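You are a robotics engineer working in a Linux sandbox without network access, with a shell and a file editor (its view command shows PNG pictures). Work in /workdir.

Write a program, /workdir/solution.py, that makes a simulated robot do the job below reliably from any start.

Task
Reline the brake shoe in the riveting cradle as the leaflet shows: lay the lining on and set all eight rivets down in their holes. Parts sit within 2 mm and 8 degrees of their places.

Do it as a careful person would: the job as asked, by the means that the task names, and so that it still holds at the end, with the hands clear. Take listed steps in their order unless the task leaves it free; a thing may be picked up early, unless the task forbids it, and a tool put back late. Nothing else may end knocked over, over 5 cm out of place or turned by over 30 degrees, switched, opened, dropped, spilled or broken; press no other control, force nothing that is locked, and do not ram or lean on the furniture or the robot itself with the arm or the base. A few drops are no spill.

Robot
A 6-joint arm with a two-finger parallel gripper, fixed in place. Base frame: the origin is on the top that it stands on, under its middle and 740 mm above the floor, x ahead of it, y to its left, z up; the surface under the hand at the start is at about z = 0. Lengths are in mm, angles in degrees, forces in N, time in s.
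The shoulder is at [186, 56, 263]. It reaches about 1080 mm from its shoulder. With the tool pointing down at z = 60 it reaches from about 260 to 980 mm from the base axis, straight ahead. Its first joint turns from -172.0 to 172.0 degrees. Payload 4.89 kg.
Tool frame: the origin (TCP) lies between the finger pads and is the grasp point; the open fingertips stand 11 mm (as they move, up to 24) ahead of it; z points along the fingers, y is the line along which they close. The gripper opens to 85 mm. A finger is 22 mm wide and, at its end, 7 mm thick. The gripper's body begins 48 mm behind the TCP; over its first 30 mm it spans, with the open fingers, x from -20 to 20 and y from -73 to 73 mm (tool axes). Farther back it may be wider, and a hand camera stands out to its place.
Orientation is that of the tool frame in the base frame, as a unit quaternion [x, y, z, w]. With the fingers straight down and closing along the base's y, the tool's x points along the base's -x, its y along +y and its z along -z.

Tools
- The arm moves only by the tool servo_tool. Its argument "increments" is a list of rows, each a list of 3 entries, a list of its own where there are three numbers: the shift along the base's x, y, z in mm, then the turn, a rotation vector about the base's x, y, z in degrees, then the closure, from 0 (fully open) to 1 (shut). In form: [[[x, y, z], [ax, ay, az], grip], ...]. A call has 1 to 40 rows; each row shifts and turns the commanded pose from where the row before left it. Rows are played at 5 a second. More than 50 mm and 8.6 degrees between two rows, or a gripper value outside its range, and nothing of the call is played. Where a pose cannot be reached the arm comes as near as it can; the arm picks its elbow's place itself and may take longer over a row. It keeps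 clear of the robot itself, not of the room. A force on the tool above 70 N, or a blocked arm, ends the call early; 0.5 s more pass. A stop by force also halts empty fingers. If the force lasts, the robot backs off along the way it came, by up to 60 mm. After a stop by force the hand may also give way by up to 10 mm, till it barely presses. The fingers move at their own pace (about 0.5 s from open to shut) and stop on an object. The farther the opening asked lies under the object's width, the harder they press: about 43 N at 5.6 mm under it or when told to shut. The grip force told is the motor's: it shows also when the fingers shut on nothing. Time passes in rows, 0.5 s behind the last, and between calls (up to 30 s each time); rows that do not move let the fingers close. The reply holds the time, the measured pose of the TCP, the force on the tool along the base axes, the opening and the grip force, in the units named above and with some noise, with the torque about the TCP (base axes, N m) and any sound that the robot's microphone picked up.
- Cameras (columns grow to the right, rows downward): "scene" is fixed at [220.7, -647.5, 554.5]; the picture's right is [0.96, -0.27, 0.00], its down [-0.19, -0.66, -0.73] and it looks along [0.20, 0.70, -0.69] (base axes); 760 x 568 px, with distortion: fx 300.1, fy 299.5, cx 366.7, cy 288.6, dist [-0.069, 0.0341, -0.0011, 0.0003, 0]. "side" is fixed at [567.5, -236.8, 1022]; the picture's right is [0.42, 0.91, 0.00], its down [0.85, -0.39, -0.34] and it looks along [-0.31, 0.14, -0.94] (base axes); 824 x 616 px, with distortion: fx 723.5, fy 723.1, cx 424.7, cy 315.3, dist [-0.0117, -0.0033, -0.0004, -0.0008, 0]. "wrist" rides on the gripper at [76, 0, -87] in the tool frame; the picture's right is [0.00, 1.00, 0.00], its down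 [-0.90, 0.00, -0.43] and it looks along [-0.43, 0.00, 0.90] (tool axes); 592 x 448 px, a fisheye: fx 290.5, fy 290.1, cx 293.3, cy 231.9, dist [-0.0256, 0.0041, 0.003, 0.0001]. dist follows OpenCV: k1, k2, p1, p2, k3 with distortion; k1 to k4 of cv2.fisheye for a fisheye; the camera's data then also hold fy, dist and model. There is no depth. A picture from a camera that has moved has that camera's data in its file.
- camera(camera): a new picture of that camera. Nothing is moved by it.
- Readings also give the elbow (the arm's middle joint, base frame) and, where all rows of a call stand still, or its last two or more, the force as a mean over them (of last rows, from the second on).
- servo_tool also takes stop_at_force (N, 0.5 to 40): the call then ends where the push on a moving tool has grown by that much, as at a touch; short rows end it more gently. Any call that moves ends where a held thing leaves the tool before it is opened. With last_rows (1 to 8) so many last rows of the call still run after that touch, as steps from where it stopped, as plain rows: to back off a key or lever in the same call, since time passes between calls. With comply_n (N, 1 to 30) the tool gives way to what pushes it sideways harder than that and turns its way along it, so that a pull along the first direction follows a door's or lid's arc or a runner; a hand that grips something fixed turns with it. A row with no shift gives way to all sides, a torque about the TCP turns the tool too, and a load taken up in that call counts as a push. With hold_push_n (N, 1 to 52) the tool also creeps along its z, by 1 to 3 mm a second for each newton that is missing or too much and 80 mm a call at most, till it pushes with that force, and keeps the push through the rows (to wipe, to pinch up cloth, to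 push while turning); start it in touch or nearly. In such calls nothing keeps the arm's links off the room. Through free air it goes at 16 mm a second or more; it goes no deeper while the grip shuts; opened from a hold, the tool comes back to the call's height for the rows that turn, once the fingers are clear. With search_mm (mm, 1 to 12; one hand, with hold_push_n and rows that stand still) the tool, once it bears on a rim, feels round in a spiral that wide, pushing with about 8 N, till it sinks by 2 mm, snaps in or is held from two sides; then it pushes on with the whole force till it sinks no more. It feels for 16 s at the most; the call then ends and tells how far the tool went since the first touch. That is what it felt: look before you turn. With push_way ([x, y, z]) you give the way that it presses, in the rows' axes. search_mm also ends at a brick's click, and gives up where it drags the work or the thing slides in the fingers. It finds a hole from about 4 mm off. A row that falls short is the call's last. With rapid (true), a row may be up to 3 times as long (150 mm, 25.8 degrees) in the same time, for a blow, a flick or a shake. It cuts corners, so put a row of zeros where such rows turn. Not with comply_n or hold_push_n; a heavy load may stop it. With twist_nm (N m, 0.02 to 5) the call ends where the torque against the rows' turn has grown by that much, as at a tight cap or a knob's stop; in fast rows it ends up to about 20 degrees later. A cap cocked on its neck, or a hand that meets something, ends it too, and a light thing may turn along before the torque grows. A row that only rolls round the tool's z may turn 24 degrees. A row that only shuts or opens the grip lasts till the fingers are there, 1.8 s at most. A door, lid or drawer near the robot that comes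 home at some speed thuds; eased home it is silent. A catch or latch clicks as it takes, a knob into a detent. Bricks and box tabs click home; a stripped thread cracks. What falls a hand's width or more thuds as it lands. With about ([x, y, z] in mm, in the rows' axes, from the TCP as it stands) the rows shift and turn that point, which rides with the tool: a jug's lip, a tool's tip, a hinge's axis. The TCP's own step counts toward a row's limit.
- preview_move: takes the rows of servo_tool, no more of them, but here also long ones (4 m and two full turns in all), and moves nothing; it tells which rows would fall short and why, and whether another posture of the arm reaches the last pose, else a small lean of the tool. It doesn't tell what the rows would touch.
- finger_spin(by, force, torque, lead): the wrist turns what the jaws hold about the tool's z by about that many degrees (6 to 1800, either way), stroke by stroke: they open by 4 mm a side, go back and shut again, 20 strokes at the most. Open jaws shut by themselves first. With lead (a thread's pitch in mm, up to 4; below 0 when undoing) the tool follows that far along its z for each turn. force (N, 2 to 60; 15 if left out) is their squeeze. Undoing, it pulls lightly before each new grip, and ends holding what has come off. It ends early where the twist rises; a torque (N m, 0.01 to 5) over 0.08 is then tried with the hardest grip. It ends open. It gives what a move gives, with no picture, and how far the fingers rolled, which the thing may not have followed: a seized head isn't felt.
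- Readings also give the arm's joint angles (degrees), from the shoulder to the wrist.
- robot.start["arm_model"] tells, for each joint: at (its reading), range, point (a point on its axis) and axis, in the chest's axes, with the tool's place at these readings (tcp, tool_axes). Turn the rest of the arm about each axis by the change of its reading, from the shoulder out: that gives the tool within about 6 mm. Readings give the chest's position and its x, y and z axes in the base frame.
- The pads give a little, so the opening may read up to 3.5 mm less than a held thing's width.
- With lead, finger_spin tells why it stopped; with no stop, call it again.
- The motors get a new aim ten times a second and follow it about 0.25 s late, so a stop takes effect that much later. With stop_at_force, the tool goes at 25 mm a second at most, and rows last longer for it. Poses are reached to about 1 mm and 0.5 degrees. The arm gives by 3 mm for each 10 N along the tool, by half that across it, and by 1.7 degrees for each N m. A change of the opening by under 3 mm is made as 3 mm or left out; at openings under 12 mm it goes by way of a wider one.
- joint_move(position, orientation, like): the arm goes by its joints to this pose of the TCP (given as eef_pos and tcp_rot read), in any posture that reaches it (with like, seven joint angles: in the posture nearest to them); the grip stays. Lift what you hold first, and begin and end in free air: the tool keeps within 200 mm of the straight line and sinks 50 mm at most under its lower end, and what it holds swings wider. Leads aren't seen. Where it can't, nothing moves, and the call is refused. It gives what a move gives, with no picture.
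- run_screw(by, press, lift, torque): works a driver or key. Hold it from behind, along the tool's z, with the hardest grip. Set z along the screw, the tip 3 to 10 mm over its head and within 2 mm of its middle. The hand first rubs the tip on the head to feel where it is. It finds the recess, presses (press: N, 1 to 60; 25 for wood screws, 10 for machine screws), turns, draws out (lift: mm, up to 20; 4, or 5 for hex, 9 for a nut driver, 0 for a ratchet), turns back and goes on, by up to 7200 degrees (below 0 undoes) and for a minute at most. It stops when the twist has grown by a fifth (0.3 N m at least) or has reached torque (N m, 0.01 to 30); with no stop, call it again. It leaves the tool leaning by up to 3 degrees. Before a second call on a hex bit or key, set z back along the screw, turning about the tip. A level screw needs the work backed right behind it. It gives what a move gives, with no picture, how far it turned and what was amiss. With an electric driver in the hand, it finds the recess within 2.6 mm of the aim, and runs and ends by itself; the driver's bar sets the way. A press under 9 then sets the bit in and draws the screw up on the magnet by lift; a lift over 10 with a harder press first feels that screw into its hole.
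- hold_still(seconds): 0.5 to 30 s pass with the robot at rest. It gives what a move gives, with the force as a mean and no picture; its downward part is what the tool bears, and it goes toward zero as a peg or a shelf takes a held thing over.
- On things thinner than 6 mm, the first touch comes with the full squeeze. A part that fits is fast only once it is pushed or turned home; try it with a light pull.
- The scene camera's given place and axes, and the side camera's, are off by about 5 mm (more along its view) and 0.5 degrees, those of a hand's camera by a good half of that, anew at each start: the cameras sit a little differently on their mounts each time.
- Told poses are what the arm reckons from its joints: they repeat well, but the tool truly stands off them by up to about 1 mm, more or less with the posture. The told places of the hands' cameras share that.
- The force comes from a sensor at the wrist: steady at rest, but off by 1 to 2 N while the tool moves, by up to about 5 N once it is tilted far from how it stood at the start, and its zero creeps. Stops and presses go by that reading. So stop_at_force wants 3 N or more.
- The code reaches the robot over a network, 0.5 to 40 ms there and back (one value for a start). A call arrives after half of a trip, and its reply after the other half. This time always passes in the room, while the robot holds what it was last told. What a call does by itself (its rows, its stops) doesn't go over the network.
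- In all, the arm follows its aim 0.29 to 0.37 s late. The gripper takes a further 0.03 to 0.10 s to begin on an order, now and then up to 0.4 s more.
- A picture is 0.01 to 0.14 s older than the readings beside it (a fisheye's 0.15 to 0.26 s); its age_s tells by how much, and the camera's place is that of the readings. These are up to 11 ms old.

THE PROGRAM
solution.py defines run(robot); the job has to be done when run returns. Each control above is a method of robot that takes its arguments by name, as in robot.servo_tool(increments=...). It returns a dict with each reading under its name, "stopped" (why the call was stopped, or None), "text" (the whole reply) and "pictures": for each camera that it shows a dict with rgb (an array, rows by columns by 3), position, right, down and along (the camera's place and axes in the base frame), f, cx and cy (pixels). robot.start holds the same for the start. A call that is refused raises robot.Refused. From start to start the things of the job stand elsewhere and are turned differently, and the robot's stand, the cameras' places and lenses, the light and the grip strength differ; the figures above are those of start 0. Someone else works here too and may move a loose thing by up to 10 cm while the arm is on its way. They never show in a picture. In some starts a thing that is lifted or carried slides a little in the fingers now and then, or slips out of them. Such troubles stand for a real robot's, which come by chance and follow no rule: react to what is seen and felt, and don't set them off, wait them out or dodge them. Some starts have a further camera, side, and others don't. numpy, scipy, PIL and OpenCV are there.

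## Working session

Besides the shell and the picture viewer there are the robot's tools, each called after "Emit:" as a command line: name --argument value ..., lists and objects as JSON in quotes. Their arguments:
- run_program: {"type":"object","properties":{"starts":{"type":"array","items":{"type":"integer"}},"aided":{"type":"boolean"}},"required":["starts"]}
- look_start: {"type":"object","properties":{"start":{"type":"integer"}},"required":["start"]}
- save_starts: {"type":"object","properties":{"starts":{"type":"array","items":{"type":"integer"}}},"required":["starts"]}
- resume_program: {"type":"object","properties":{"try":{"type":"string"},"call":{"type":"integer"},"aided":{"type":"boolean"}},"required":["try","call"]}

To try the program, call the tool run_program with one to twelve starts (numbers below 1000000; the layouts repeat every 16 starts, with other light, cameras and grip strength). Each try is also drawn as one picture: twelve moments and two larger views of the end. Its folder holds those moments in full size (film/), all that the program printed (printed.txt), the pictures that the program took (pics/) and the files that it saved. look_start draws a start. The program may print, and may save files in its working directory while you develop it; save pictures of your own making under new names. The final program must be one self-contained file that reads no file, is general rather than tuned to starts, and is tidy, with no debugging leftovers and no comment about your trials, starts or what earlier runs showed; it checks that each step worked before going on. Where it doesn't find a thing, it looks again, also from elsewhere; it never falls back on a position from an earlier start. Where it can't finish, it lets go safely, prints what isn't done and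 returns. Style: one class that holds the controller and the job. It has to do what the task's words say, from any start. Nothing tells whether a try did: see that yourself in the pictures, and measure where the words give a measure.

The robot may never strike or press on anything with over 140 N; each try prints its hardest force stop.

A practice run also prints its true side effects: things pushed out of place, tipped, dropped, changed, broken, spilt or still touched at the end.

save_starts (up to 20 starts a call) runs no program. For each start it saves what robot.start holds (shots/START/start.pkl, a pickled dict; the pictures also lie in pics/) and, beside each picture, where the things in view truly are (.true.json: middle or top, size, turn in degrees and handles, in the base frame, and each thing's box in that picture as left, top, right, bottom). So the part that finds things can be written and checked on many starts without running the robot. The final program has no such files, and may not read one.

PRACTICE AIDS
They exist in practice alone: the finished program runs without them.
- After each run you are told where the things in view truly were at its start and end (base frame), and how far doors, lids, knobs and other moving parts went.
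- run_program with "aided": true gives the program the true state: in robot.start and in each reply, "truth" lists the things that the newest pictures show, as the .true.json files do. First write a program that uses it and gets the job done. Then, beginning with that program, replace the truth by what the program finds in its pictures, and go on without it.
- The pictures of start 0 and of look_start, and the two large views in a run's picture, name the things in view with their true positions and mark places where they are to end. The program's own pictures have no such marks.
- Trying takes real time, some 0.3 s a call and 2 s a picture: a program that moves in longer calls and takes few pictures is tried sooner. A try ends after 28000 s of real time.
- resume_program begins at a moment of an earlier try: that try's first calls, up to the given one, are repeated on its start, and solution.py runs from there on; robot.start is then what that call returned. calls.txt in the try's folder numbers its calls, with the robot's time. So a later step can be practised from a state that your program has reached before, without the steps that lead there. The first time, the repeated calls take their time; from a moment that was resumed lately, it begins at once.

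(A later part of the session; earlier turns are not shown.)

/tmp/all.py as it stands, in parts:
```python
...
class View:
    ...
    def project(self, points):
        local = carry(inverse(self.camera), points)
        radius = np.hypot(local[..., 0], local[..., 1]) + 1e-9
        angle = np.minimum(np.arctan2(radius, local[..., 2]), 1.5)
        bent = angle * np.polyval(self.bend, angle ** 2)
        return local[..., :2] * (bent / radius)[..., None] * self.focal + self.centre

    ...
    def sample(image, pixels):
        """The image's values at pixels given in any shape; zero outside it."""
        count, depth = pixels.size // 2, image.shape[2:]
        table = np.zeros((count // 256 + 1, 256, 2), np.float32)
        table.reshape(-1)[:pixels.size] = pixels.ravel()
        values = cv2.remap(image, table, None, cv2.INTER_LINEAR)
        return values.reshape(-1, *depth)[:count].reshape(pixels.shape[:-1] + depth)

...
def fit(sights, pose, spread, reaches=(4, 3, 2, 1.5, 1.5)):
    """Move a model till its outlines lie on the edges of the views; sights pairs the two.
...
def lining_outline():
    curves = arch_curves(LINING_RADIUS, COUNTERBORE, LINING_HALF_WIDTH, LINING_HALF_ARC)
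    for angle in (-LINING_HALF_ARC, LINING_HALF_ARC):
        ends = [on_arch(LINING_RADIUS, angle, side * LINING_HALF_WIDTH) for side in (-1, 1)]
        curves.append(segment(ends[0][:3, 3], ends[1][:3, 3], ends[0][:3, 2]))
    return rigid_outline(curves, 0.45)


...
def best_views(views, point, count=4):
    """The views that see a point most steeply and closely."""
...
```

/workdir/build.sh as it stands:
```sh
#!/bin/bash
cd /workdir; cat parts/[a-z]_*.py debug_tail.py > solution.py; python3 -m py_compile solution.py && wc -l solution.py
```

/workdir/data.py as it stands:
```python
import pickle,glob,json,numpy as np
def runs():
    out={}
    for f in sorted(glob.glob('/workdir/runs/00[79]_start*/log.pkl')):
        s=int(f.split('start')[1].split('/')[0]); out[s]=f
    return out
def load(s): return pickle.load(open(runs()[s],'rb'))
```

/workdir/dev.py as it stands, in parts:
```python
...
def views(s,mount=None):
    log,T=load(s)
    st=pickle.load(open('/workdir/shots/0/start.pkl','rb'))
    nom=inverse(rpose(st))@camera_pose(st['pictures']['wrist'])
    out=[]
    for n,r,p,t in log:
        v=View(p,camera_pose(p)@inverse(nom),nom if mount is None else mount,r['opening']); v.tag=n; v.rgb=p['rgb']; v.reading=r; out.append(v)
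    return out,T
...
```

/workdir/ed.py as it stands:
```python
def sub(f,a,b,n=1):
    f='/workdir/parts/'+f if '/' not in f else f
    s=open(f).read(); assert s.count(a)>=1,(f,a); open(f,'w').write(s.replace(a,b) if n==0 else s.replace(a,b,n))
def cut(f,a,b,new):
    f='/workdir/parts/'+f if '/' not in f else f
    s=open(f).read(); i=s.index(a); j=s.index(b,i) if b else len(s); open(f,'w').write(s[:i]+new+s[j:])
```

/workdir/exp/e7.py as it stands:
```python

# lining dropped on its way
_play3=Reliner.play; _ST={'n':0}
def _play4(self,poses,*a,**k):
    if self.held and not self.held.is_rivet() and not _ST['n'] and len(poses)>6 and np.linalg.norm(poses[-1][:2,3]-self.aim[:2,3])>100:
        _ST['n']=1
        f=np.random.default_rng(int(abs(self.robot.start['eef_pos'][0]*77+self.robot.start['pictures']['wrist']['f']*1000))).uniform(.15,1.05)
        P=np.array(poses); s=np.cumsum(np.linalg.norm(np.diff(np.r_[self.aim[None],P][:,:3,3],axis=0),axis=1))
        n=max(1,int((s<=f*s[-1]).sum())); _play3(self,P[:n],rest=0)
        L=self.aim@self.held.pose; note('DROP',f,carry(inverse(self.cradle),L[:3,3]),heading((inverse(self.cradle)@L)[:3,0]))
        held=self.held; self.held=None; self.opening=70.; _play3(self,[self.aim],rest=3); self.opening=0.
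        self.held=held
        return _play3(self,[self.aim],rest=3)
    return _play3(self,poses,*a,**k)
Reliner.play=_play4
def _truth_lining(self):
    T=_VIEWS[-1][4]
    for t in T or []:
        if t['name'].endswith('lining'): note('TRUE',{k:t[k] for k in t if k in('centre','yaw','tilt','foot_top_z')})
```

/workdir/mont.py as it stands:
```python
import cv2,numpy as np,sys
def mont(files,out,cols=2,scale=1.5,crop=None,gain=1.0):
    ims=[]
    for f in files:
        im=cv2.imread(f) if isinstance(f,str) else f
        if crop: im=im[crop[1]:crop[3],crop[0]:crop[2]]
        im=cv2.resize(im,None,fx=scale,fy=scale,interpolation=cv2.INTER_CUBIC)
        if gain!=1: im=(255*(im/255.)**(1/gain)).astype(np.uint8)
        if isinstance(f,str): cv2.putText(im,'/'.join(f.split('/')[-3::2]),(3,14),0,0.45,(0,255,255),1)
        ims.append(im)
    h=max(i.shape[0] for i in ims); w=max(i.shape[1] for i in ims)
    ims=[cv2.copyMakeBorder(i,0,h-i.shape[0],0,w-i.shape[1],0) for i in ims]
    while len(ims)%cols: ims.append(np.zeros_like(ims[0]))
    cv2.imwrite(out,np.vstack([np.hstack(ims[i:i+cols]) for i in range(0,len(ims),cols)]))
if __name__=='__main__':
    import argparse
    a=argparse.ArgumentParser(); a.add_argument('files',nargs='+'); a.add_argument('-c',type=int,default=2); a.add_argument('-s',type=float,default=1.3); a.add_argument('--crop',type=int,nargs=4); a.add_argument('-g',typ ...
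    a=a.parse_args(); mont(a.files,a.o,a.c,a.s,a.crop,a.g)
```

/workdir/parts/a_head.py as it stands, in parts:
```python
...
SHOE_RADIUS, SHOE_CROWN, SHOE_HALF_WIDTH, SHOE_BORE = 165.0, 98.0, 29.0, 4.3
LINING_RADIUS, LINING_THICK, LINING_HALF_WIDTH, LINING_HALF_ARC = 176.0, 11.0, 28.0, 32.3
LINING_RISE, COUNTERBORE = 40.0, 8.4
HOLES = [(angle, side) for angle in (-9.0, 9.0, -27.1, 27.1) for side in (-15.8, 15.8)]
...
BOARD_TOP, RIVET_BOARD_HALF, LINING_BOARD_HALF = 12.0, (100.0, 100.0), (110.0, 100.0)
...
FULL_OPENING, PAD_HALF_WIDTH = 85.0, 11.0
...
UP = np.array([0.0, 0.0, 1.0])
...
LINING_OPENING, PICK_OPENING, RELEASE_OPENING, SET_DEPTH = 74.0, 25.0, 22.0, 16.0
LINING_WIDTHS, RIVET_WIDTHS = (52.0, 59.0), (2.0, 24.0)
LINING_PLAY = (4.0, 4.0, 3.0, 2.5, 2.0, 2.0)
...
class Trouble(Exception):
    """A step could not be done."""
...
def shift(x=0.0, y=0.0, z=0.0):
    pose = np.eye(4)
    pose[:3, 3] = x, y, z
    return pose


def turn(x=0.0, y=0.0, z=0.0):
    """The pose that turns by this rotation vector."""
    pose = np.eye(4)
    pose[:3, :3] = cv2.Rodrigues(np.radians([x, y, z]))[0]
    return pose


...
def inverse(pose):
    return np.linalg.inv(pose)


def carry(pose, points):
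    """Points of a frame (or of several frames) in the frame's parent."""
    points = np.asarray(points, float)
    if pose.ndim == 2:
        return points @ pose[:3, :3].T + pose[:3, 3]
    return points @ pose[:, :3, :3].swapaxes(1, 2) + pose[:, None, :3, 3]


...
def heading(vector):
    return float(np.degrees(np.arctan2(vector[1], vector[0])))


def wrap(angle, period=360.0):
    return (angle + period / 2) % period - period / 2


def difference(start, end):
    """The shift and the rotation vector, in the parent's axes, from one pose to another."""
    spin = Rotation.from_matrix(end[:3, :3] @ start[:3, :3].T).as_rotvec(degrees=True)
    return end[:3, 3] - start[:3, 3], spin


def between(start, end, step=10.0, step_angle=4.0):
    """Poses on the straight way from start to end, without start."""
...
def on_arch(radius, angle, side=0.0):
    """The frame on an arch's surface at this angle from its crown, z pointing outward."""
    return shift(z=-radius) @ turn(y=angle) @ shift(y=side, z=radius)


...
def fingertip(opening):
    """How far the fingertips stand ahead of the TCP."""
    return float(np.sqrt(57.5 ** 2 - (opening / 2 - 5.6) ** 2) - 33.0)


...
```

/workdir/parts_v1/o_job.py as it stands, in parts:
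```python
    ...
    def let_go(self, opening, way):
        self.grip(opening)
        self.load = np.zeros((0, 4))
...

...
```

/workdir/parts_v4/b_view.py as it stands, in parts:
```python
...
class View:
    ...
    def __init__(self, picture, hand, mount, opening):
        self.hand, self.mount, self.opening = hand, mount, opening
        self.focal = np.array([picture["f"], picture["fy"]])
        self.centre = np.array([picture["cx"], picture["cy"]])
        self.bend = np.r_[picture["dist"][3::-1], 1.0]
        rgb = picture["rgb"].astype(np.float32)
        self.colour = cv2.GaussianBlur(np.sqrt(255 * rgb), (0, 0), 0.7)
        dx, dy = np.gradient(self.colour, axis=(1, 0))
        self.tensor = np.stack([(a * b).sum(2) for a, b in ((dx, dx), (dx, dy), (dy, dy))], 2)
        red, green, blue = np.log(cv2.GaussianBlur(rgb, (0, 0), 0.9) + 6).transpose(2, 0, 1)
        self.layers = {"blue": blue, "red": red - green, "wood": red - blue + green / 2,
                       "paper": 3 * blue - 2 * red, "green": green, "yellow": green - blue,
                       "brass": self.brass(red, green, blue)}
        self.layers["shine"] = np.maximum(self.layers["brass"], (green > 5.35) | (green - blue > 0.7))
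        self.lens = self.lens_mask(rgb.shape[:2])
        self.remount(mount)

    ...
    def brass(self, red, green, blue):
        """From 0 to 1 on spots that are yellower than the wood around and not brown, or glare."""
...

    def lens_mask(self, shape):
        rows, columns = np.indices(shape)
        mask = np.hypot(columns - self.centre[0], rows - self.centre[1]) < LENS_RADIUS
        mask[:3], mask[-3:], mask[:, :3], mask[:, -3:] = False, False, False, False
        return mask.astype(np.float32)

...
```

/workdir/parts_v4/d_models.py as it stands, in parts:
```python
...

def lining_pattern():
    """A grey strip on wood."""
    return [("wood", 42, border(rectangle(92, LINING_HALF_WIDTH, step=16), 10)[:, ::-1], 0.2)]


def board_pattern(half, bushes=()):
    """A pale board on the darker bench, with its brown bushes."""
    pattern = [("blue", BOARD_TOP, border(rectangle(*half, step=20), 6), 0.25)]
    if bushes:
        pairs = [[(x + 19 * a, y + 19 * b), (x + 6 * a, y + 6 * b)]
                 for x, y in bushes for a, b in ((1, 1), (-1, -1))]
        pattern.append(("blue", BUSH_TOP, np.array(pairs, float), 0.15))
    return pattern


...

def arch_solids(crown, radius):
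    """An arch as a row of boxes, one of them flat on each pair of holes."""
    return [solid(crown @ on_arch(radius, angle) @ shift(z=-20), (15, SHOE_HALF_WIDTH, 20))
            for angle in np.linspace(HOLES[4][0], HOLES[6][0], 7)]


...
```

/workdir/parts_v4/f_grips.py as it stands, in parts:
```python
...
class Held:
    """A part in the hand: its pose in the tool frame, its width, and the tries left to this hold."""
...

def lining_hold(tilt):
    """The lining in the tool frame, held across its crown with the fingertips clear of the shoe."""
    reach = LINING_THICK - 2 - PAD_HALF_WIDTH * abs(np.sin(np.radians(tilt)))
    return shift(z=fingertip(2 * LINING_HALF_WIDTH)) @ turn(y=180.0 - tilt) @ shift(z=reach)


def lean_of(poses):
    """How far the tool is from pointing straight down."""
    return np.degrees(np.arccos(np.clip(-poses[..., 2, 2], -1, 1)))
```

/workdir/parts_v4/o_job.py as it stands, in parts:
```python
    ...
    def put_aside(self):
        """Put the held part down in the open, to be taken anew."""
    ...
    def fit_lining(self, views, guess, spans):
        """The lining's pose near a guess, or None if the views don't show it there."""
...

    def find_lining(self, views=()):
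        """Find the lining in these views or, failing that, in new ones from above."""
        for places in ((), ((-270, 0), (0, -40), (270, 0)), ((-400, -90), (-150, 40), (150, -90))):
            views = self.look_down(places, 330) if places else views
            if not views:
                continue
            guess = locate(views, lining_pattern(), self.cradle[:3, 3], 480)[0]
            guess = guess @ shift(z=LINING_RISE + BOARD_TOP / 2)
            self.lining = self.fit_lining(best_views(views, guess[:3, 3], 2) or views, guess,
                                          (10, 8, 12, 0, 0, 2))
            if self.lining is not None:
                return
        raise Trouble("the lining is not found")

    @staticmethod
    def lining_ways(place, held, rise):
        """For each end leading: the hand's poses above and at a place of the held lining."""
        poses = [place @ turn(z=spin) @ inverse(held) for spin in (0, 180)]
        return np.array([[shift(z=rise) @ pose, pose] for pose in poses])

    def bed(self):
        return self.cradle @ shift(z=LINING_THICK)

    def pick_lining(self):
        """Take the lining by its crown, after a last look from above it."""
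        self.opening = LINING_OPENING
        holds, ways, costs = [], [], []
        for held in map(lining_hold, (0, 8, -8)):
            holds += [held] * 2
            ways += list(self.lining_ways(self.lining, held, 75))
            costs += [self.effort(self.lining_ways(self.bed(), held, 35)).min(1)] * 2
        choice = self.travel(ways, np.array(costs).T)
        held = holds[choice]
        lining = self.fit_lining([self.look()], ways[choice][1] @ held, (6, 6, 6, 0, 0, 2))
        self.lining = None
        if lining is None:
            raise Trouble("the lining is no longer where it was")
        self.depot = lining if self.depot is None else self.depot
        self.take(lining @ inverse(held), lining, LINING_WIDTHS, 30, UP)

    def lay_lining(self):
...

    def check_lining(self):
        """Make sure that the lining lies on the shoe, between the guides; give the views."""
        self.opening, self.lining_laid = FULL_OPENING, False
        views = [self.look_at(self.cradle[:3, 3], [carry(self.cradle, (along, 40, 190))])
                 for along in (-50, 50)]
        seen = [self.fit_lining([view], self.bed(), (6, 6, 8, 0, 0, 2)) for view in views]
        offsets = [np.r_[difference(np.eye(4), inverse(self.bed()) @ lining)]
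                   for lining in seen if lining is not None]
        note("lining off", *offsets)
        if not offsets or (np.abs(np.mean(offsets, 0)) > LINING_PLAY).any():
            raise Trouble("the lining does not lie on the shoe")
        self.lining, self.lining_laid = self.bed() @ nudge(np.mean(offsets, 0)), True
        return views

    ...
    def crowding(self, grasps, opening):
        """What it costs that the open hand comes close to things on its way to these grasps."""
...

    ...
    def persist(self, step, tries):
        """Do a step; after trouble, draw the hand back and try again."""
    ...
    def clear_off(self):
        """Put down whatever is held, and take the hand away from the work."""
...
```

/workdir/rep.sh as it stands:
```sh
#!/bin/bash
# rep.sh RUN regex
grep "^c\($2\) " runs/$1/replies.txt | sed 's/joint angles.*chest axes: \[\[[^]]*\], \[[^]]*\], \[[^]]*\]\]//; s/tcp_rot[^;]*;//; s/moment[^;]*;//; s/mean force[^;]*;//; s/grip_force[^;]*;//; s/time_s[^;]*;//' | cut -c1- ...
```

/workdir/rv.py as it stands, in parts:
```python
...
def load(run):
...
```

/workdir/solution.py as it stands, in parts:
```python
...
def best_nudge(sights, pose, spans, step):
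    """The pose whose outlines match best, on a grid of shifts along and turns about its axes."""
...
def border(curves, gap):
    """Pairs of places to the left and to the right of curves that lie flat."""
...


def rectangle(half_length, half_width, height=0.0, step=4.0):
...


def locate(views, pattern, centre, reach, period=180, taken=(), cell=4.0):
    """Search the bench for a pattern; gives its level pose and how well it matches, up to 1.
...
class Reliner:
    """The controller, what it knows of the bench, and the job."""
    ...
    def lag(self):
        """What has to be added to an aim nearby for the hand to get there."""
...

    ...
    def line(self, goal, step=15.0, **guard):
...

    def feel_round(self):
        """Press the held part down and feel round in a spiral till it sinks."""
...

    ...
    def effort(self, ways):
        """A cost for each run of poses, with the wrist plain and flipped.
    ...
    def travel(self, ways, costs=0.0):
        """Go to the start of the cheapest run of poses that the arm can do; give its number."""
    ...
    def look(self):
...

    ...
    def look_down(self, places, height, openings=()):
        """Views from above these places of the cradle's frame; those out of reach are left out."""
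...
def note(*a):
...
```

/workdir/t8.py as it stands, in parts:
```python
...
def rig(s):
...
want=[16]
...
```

View /workdir/v/a.png

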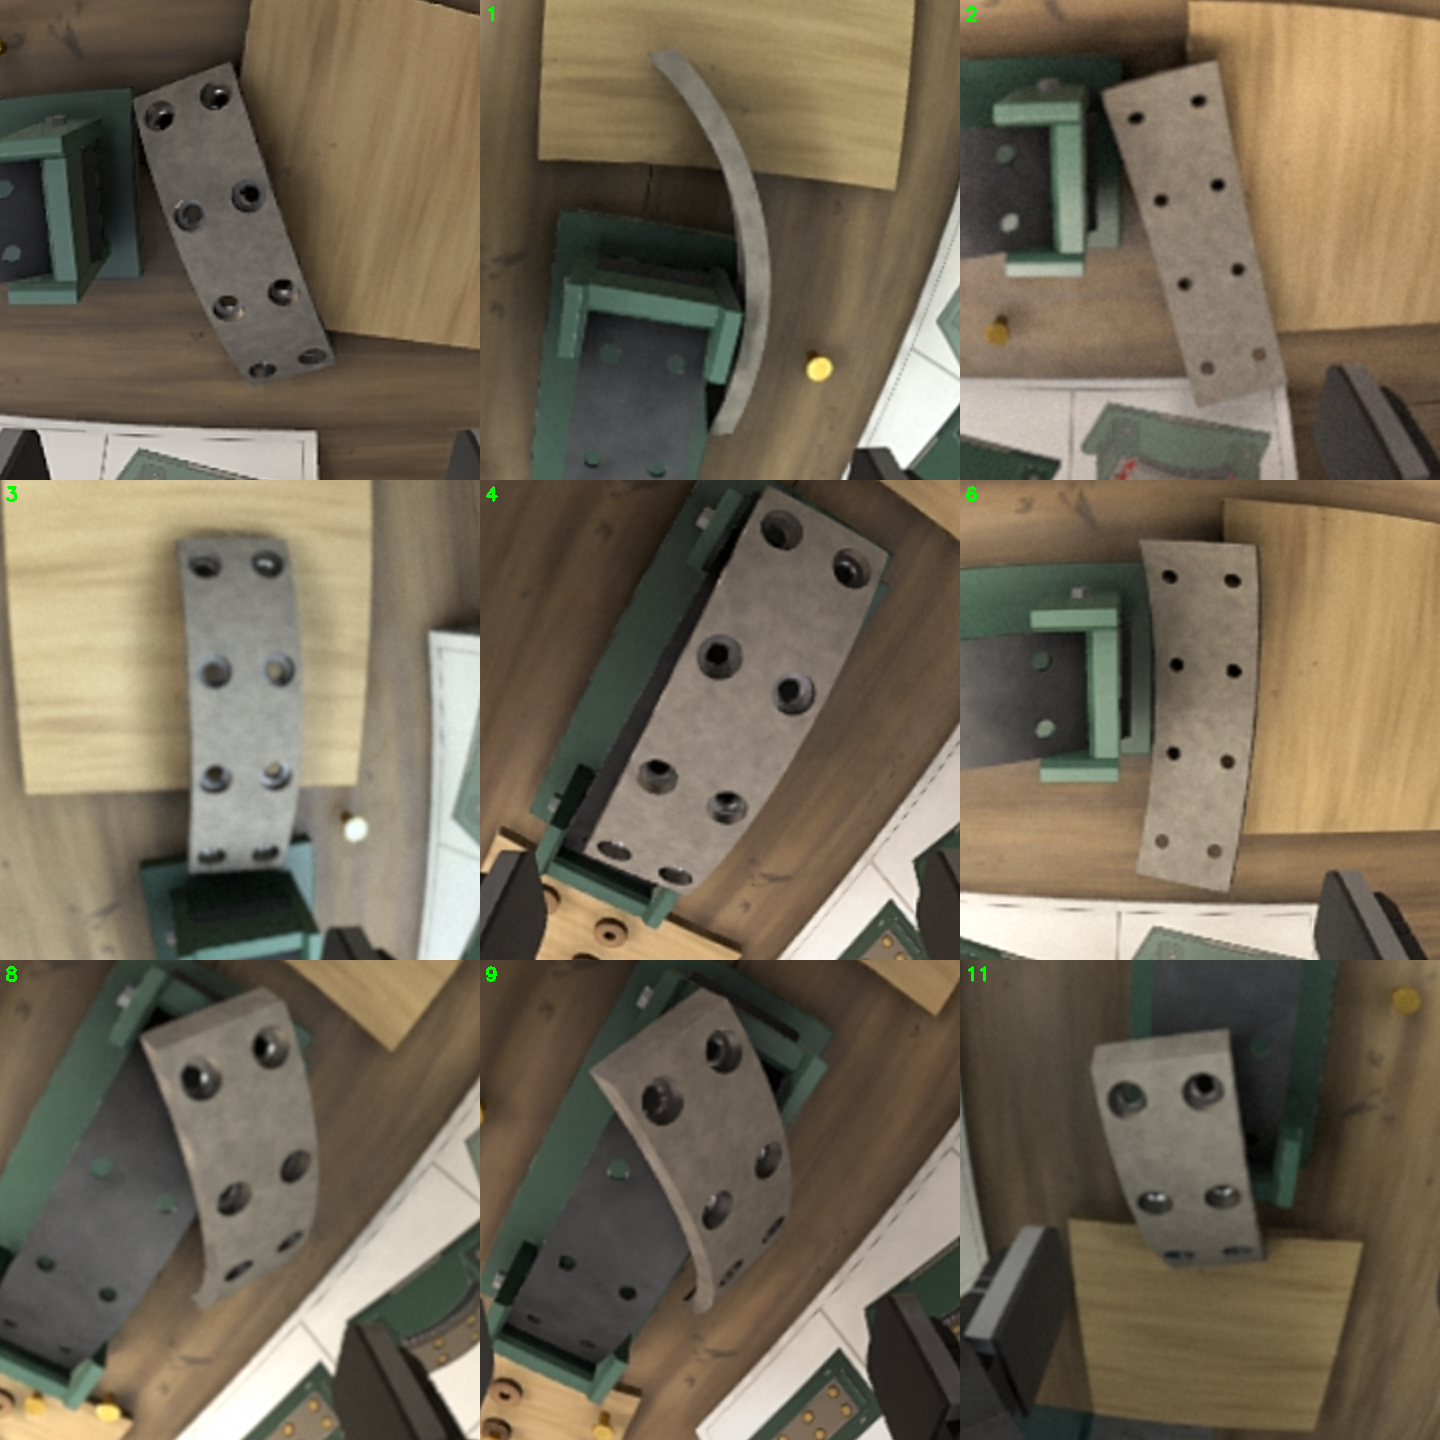

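```bash
cd /workdir && tail -8 runs/023_start5/notes.txt | cut -c1-200; ./rep.sh 023_start5 "2[0-6]" 260
```

```text
15s c13 #3 board 1.00 0.99 [311.6 208.7]
15s c13 #3 lining 0.84 [292.2 208.9 52.5]
21s c16 #4 cradle fit 0.75 [308.7 -74.6 97.4] -89.84
25s c19 #5 lining 0.91 [292.8 207.7 51.6]
32s c23 #5 TROUBLE a part slipped out of the fingers
32s c23 #5 stopped: stopped in row 6: the held thing left the tool; the commanded pose is  | open 0.00 at (293.10 210.70 99.50)
41s c33 #8 TRUE {'centre': [296.0, 211.0, 32.0], 'yaw': -94.0, 'tilt': 0, 'foot_top_z': [12.0, 52.0]}
41s c33 #8 cpu 4.55
c20 servo_tool 5 [0.8 3.1 -46.2] {} |  eef_pos: [292.8, 213.8, 93.9] ;  force: [0.4, -0.2, 0.9] ;  opening: 74.5 ;  
c21 servo_tool 9 [0.2 -3.3 -30.0] {'stop_at_force': 8} |  eef_pos: [293.2, 210.6, 64.4] ;  force: [0.7, 0.1, 0.7] ;  opening: 74.5 ;  
c22 servo_tool 4 [0.0 0.0 0.0] {} |  eef_pos: [293.1, 210.7, 64.7] ;  force: [0.5, 0.2, 0.1] ;   opening: 55.9 ;  
c23 servo_tool 6 [0.0 0.0 35.0] {} |  eef_pos: [293.1, 210.7, 99.5] ;  force: [0.0, 0.0, 0.0] ;  opening: 0.0 ;   ; stopped in row 6: the held thing left the tool; the commanded pose is now the measured one
c24 servo_tool 5 [0.0 0.0 60.0] {} |  eef_pos: [292.9, 210.6, 159.4] ;  force: [0.4, -0.1, 0.1] ;  opening: 85.1 ;  
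c25 preview_move 4 [33.0 -8.9 80.8] {} | every row is in reach
c26 servo_tool 5 [33.0 -8.9 80.8] {} |  eef_pos: [325.9, 201.7, 240.4] ;  force: [0.1, 0.1, 0.0] ;   opening: 85.1 ;  
```

```bash
cd /workdir && cat dev.py | head -12; cat > t11.py <<'E'
from rv import *
import time
np.set_printoptions(precision=1,suppress=True,linewidth=170)
def dark_spots(view):
    green = view.layers["green"]
    depth = cv2.morphologyEx(green, cv2.MORPH_BLACKHAT, cv2.getStructuringElement(cv2.MORPH_ELLIPSE, (31, 31)))
    spots = np.tanh(depth / 0.3)
    return (cv2.GaussianBlur(spots, (0, 0), 4) - cv2.GaussianBlur(spots, (0, 0), 10)) * view.free

def leaning_linings(views, centre, reach=150, cell=5.0):
    holes = np.array([carry(on_arch(LINING_RADIUS, *hole), (0, 0, -3)) for hole in HOLES])
    margin = 18
    steps = np.arange(-reach - margin * cell, reach + margin * cell, cell)
    grid = np.stack(np.meshgrid(centre[0] + steps, centre[1] + steps, np.arange(30 - margin * cell, 140 + margin * cell, cell), indexing="ij"), -1)
    dark = np.mean([view.sample(dark_spots(view), view.project(grid)) for view in views], 0)
    places = grid[margin:-margin, margin:-margin, margin:-margin]
    (x, y, z), found = places.shape[:3], []
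    for yaw, pitch, roll in product(range(0, 180, 5), range(-55, 56, 5), (0, -15, 15, -30, 30)):
        pose = turn(z=yaw) @ turn(y=pitch) @ turn(x=roll)
        cells = (carry(pose, holes) / cell).round().astype(int) + margin
        total = sum(dark[a:a + x, b:b + y, c:c + z] for a, b, c in cells)
        found.append((total.max(), shift(*places.reshape(-1, 3)[total.argmax()]) @ pose))
    return [(s,pose) for s, pose in sorted(found, key=lambda result: -result[0])]
if __name__=='__main__':
  for s in map(int,sys.argv[2:]):
    V,st=load('%s_start%d'%(sys.argv[1],s)); views=V[len(V)-3:]
    t=[t for t in views[-1].truth if t['name'].endswith('lining')][0]
    c=np.mean([carry(v.camera,(0,0,280)) for v in views],0)
    t0=time.time(); F=leaning_linings(views,np.array(t['centre'])+(40,-50,0)); t1=time.time()
    out=[]
    for sc,g in F[:8]:
        sights=[(v,lining_outline()) for v in views]
        p,sup=fit(sights,g,(4,4,4,8,4,4),(7,6,5,4,3,2,1.5))
        out.append((sup,p))
    sup,p=max(out,key=lambda r:r[0])
    print(s,t['centre'],t['yaw'],t['tilt'],'|',round(F[0][0],2),np.round([o[0]*10 for o in out]),carry(p,(0,0,-20)),round(heading(p[:3,0])),round(np.degrees(np.arccos(p[2,2]))),'%.1f %.1f'%(t1-t0,time.time()-t1))
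E
./build.sh; python3 t11.py 023 0 3 4 5 7 8 9 10 11 1 2 6
```

```text
import glob,pickle,sys
LENS_RADIUS=305
exec(compile(''.join(open(f).read() for f in sorted(glob.glob('/workdir/parts/[a-z]_*.py'))),'/workdir/solution.py','exec'))
note=lambda *a:None
from data import runs,load
from mont import mont
np.set_printoptions(precision=2,suppress=True,linewidth=170)
def rpose(r):
    P=shift(*r['eef_pos']); P[:3,:3]=Rotation.from_quat(r['tcp_rot']).as_matrix(); return P
_c={}
def views(s,mount=None):
    log,T=load(s)
1768 solution.py
0 [341.0, 108.0, 22.0] -160.0 5 | 2.3 [8. 8. 8. 8. 8. 7. 8. 8.] [340.9 107.7  24.7] 20 5 1.5 0.2
3 [323.0, 240.0, 34.0] -97.0 1 | 2.7 [7. 7. 7. 7. 7. 7. 7. 7.] [321.9 240.8  32.7] 83 2 1.5 0.2
4 [316.0, 49.0, 99.0] -87.0 2 | 2.71 [7. 7. 7. 7. 7. 7. 7. 7.] [316.3  49.2  98.3] 93 2 1.4 0.2
5 [296.0, 211.0, 32.0] -94.0 0 | 2.33 [7. 7. 7. 7. 7. 7. 7. 7.] [295.5 209.2  31. ] 86 0 1.4 0.2
7 [294.0, 286.0, 32.0] -90.0 0 | 2.74 [8. 8. 8. 8. 8. 8. 8. 8.] [294.9 285.6  30. ] 90 1 1.5 0.2
8 [362.0, -37.0, 70.0] 131.0 35 | 2.34 [8. 8. 8. 8. 8. 8. 6. 4.] [362.9 -35.9  69.6] 131 35 1.6 0.2
9 [344.0, -46.0, 78.0] 132.0 48 | 2.33 [9. 9. 9. 9. 6. 9. 6. 6.] [343.7 -46.7  77. ] 131 49 1.7 0.2
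10 [292.0, 194.0, 32.0] -105.0 0 | 2.73 [7. 8. 8. 7. 8. 8. 7. 7.] [293.5 195.   30.4] 75 0 1.7 0.2
11 [195.0, 252.0, 72.0] -34.0 27 | 1.93 [8. 8. 8. 5. 8. 8. 5. 8.] [196.4 252.2  71.4] 146 27 1.7 0.2
1 [339.0, 105.0, 43.0] -70.0 86 | 1.3 [3. 3. 2. 3. 4. 3. 3. 3.] [281.1  79.6  30.1] 0 51 1.8 0.2
2 [353.0, 94.0, 32.0] -163.0 180 | 1.31 [3. 3. 3. 3. 3. 3. 3. 3.] [295.7  15.5  53.3] 33 57 1.8 0.2
6 [337.0, 75.0, 29.0] 180.0 159 | 1.29 [3. 3. 3. 3. 2. 3. 2. 2.] [345.6  18.4  33.8] 173 55 1.8 0.2
```

```bash
cd /workdir && python3 - <<'E'
from ed import *
cut('parts/d_models.py',"def lining_pattern():","def board_pattern(","")
sub('parts/b_view.py',"""self.layers = {"blue": blue, "red": red - green, "wood": red - blue + green / 2,
                       "paper": 3 * blue - 2 * red, "green": green, "yellow": green - blue,
                       "brass": self.brass(red, green, blue)}""","""self.layers = {"blue": blue, "green": green, "red": red - green, "yellow": green - blue,
                       "paper": 3 * blue - 2 * red, "brass": self.brass(red, green, blue)}""")
sub('parts/b_view.py',"""    def lens_mask(self, shape):""",'''    def dark_spots(self):
        """High on spots that are darker than their surroundings and as large as a counterbore."""
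        disc = cv2.getStructuringElement(cv2.MORPH_ELLIPSE, (31, 31))
        spots = np.tanh(cv2.morphologyEx(self.layers["green"], cv2.MORPH_BLACKHAT, disc) / 0.3)
        return (cv2.GaussianBlur(spots, (0, 0), 4) - cv2.GaussianBlur(spots, (0, 0), 10)) * self.free

    def lens_mask(self, shape):''')
sub('parts/d_models.py',"""def arch_solids(crown, radius):""",'''def lining_guesses(views, cradle, cell=5.0, margin=18):
    """Poses, level or leaning, at which the lining's holes fall on dark spots; the best first."""
    frame = cradle @ shift(z=-SHOE_CROWN)
    steps = [np.arange(low - margin * cell, high + margin * cell, cell)
             for low, high in ((-430, 430), (-200, 160), (30, 135))]
    grid = carry(frame, np.stack(np.meshgrid(*steps, indexing="ij"), -1))
    dark = sum(view.sample(view.dark_spots(), view.project(grid)) for view in views)
    places = grid[margin:-margin, margin:-margin, margin:-margin]
    holes = [carry(on_arch(LINING_RADIUS, *hole), (0, 0, -3)) for hole in HOLES]
    (x, y, z), found = places.shape[:3], []
    for yaw, pitch, roll in product(range(-90, 90, 5), range(-54, 55, 6), (0, -20, 20)):
        pose = turn(z=yaw) @ turn(y=pitch) @ turn(x=roll)
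        cells = (carry(pose, holes) / cell).round().astype(int) + margin
        total = sum(dark[a:a + x, b:b + y, c:c + z] for a, b, c in cells)
        pose = frame @ pose
        pose[:3, 3] = places[np.unravel_index(total.argmax(), total.shape)]
        found.append((total.max(), pose))
    return [pose for _, pose in sorted(found, key=lambda result: -result[0])]


def arch_solids(crown, radius):''')
E
./build.sh; cat > t11.py <<'E'
from rv import *
import time
np.set_printoptions(precision=1,suppress=True,linewidth=170)
for d in sorted(glob.glob('runs/%s*'%sys.argv[1])):
    V,st=load(d[5:]); views=V[0:4] if sys.argv[2]=='first' else V[len(V)-3:]
    T=[t for v in views for t in (v.truth or []) if t['name'].endswith('lining')]
    t=T[0] if T else dict(centre=0,yaw=0,tilt=0)
    t0=time.time(); F=lining_guesses(views,st['cradle']); t1=time.time()
    out=[]
    for g in F[:12]:
        sights=[(v,lining_outline()) for v in best_views(views,g[:3,3],3) or views]
        p,sup=fit(sights,g,(4,4,4,8,4,4),(7,6,5,4,3,2,1.5))
        out.append((sup,p))
    sup,p=max(out,key=lambda r:r[0])
    print(d[9:],''.join('%d'%min(9,o[0]*10) for o in out),carry(p,(0,0,-20))-t['centre'],round(wrap(heading(p[:3,0])-t['yaw'],180)),round(np.degrees(np.arccos(p[2,2]))),t['tilt'],'%.1f'%(t1-t0))
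E
python3 t11.py 022 first; python3 t11.py 023 last
```

```text
1788 solution.py
start0 323322233933 [1.3 0.6 0.8] 0 1 0 2.1
start10 888668868668 [-1.1 -0.8 -0.2] 0 0 0 2.1
start11 222222222222 [ 405.7 -163.3   16.9] -84 12 0 2.1
start12 887783838223 [-1.9  0.4 -0.1] 0 1 0 2.2
start13 886668688842 [-2.6  0.3  0.8] 0 0 0 2.4
start14 688626226286 [-0.8 -0.6 -0.2] 0 0 0 2.3
start15 775722755725 [-2.  -0.5  0.2] 0 1 0 2.3
start16 999393292332 [-0.1  0.1  0.4] 0 0 0 2.3
start3 666644224364 [-2.4 -1.3 -0.2] -1 1 0 2.4
start5 883686233332 [-1.9  0.1  0.1] 0 0 0 2.3
start6 883886633882 [-1.5 -0.3  0.5] 0 0 0 2.3
start9 774477277222 [ 0.   0.5 -0. ] 0 1 0 2.5
start0 888877488777 [-0.1 -0.3  2.7] 0 5 5 2.2
start1 322232223333 [-58.9 -23.3 -11.8] 68 53 86 2.3
start10 777777777667 [ 1.5  1.  -1.6] 0 0 0 2.3
start11 777577575753 [ 1.4  0.1 -0.5] 0 27 27 2.3
start2 203322323222 [-175.7 -190.1   76. ] 3 48 180 2.3
start3 666666565555 [-1.1  0.8 -1.3] 0 2 1 2.3
start4 777766776667 [ 0.3  0.2 -0.7] 0 2 2 2.2
start5 777776667667 [-0.5 -1.8 -1. ] 0 0 0 2.3
start6 332222334322 [-156.4 -164.4   75. ] -27 52 159 2.4
start7 777777777777 [ 0.9 -0.4 -2. ] 0 1 0 2.3
start8 777777735255 [ 0.9  1.1 -0.4] 0 35 35 2.2
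start9 823685383586 [-0.3 -0.7 -1. ] -1 49 48 2.2
```

```bash
cd /workdir && python3 - <<'E'
from ed import *
sub('parts/d_models.py',"def board_pattern(",'''def lining_pattern():
    """A grey strip on wood."""
    return [("wood", 42, border(rectangle(92, LINING_HALF_WIDTH, step=16), 10)[:, ::-1], 0.2)]


def board_pattern(''')
sub('parts/b_view.py',""""paper": 3 * blue - 2 * red, "brass": self.brass(red, green, blue)}""",""""paper": 3 * blue - 2 * red, "wood": red - blue + green / 2,
                       "brass": self.brass(red, green, blue)}""")
sub('parts/d_models.py','''def lining_guesses(views, cradle, cell=5.0, margin=18):
    """Poses, level or leaning, at which the lining's holes fall on dark spots; the best first."""''','''def lining_guesses(views, cradle, cell=5.0, margin=18):
    """The poses, level or leaning, at which the lining's holes fall best on dark spots."""''')
sub('parts/d_models.py',"key=lambda result: -result[0])]\n","key=lambda result: -result[0])[:30]]\n")
sub('parts/d_models.py',"""def arch_solids(crown, radius):""",'''def loose_lining(views, cradle):
    """The pose of the lining, wherever it rests face up, and the support for it."""
    def sights(pose):
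        return [(view, lining_outline()) for view in best_views(views, pose[:3, 3], 3) or views]

    level = locate(views, lining_pattern(), cradle[:3, 3], 480)[0]
    level = level @ shift(z=LINING_RISE + BOARD_TOP / 2)
    level = best_nudge(sights(level), level, (10, 8, 12, 0, 0, 2), 2.0)
    fits = [fit(sights(guess), guess, (4, 4, 4, 8, 4, 4), (7, 6, 5, 4, 3, 2, 1.5))
            for guess in lining_guesses(views, cradle)]
    return max(fit(sights(level), level, (3, 3, 3, 2, 3, 3)), *fits, key=lambda result: result[1])


def arch_solids(crown, radius):''')
cut('parts/o_job.py',"    def find_lining(self","    def check_lining(",'''    def find_lining(self, views=()):
        """Find the lining in these views or, failing that, in new ones from above."""
        for places in ((), ((270, 0), (0, -40), (-130, 30), (-270, -20)),
                       ((-400, -90), (-220, 40), (-100, -90), (20, 40), (150, -90))):
            views = self.look_down(places, 330) if places else views
            lining, support = loose_lining(views, self.cradle) if views else (None, 0.0)
            note("find", support, lining[:3, 3] if support else 0)
            if support > 0.55:
                self.lining = lining
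                return
        raise Trouble("the lining is not found")

    def bed(self):
        return self.cradle @ shift(z=LINING_THICK)

    def laying_way(self, held, start):
        """The hand's poses that carry the lining along the cradle's axis, from abreast of a place."""
        along = np.clip(carry(inverse(self.cradle), start[:3, 3])[0], -230, 230)
        return [self.bed() @ shift(part * along, 0, CARRY_HEIGHT) @ inverse(held)
                for part in (1, 0.5, 0)]

    def pick_lining(self):
        """Take the lining by its crown, after a last look from above it."""
        lining, self.opening = self.lining, LINING_OPENING
        lining = lining @ turn(z=180 * (lining[:3, 0] @ self.cradle[:3, 0] < 0))
        kinds = list(product((0, 8, -8, 20, -20), (0, 6, -6), (0, 180)))
        holds = np.array([lining_hold(*kind) for kind in kinds])
        grasps = lining @ inverse(holds)
        costs = (self.effort(np.array([self.laying_way(held, lining) for held in holds]))
                 + np.abs(kinds) @ (0.1, 1, 0) + self.crowding(grasps, LINING_OPENING) / 4)
        choice = self.travel(np.stack([grasps @ shift(z=-75), grasps], 1), costs)
        note("take", kinds[choice], self.cost)
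        lining, self.lining = self.fit_lining([self.look()], lining, (6, 6, 6, 0, 0, 2)), None
        if lining is None:
            raise Trouble("the lining is no longer where it was")
        self.depot = lining if self.depot is None else self.depot
        self.take(lining @ inverse(holds[choice]), lining, LINING_WIDTHS, 30, UP)

    def lay_lining(self):
        """Lower the lining between the cradle's guides till the shoe bears it."""
        spins = turn(z=0), turn(z=180)
        ways = [self.laying_way(self.held.pose @ spin, self.aim) for spin in spins]
        choice = self.travel(ways)
        self.held.pose = self.held.pose @ spins[choice]
        self.line(ways[choice][-1], 35)
        view = self.look()
        lining = self.fit_lining([view], view.hand @ self.held.pose, (14, 0, 8, 0, 14, 0))
        if lining is None:
            self.put_aside()
            raise Trouble("the lining is not made out in the hand")
        note("in hand", *difference(self.held.pose, inverse(view.hand) @ lining))
        self.held.pose = inverse(view.hand) @ lining
        goal = self.bed() @ inverse(self.held.pose)
        self.line(shift(z=20) @ goal, 6)
        self.line(self.lag() @ shift(z=-1.5) @ goal, 2.5, stop_at_force=6)
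        for searches_left in (2, 1, 0):
            note("push", 2 - searches_left, "left", self.pose()[2, 3] - goal[2, 3])
            if self.pose()[2, 3] - goal[2, 3] < 2:
                return self.let_go(LINING_OPENING, UP)
            if searches_left:
                self.feel_round()
        self.line(shift(z=25) @ self.aim, 8)
        raise Trouble("the lining does not go down between its guides")

''')
cut('parts/f_grips.py',"def lining_hold(tilt):","def lean_of(",'''def lining_hold(tilt, angle, spin):
    """The lining in the tool frame, held across its arch with the fingertips clear of the shoe."""
    reach = LINING_THICK - 2 - PAD_HALF_WIDTH * abs(np.sin(np.radians(tilt)))
    return (shift(z=fingertip(2 * LINING_HALF_WIDTH)) @ turn(y=180.0 - tilt) @ shift(z=reach)
            @ inverse(on_arch(LINING_RADIUS, angle)) @ turn(z=spin))


''')
sub('parts/a_head.py',"LINING_WIDTHS, RIVET_WIDTHS =","CARRY_HEIGHT = 36.0\nLINING_WIDTHS, RIVET_WIDTHS =")
E
cat > exp/e7a.py <<'E'
def _run(self):
    self.persist(self.get_bearings,3)
    try: self.persist(self.place_lining,5)
    except Trouble: pass
    self.clear_off(); self.look(); _truth_lining(self); note('LAID',self.lining_laid)
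Reliner.run=_run
E
python3 - <<'E'
import re
s=open('/workdir/exp/e7.py').read()
s=s.replace("len(poses)>6 and","len(poses)>4 and").replace(".uniform(.15,1.05)",".uniform(.1,1.0)").replace("*77+","*79+")
s=s.replace("P=np.array(poses);","P=between(self.aim,poses[-1],20);")
open('/workdir/exp/e7.py','w').write(s)
E
./build.sh; cat exp/e7.py exp/e7a.py >> solution.py; cat > t9.py <<'E'
from t8 import *
for s in (16,17,19,27):
    me=rig(s); me.lining=me.loose_lining; me.fit_lining=lambda v,g,sp:g; me.depot=None
    fake.note=lambda *a: print(a[:3]) if a[0] in('take','flip') else None
    tk=me.take
    def take(g,p,*a): me.aim=shift(z=35)@g; me.held=Held(inverse(g)@p,56); want[0]=56
    me.take=take; me.pick_lining(); a=me.aim; me.lay_lining(); print(difference(a,me.aim))
E
python3 t9.py
```

```text
1811 solution.py
('take', (0, 0, 180), np.float64(2.1860954565998565))
(array([  24. , -288. ,   52.5]), array([-0.,  0.,  8.]))
('take', (0, 0, 180), np.float64(2.4629738996236745))
(array([   5. , -269. ,   52.5]), array([ 0.,  0., -7.]))
('take', (0, 0, 180), np.float64(2.4425853501262327))
(array([  17. , -282. ,   52.5]), array([-0.,  0.,  8.]))Traceback (most recent call last):
  File "/workdir/t9.py", line 3, in <module>
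    me=rig(s); me.lining=me.loose_lining; me.fit_lining=lambda v,g,sp:g; me.depot=None
  File "/workdir/t8.py", line 7, in rig
    me=world(s); put(me,hand_pose((400,0,300),0)); state=dict(f=False)
  File "/workdir/fake.py", line 23, in world
    T=load(s)[1]
      ~~~~^^^
  File "/workdir/data.py", line 7, in load
    def load(s): return pickle.load(open(runs()[s],'rb'))
                                         ~~~~~~^^^
KeyError: 27
```

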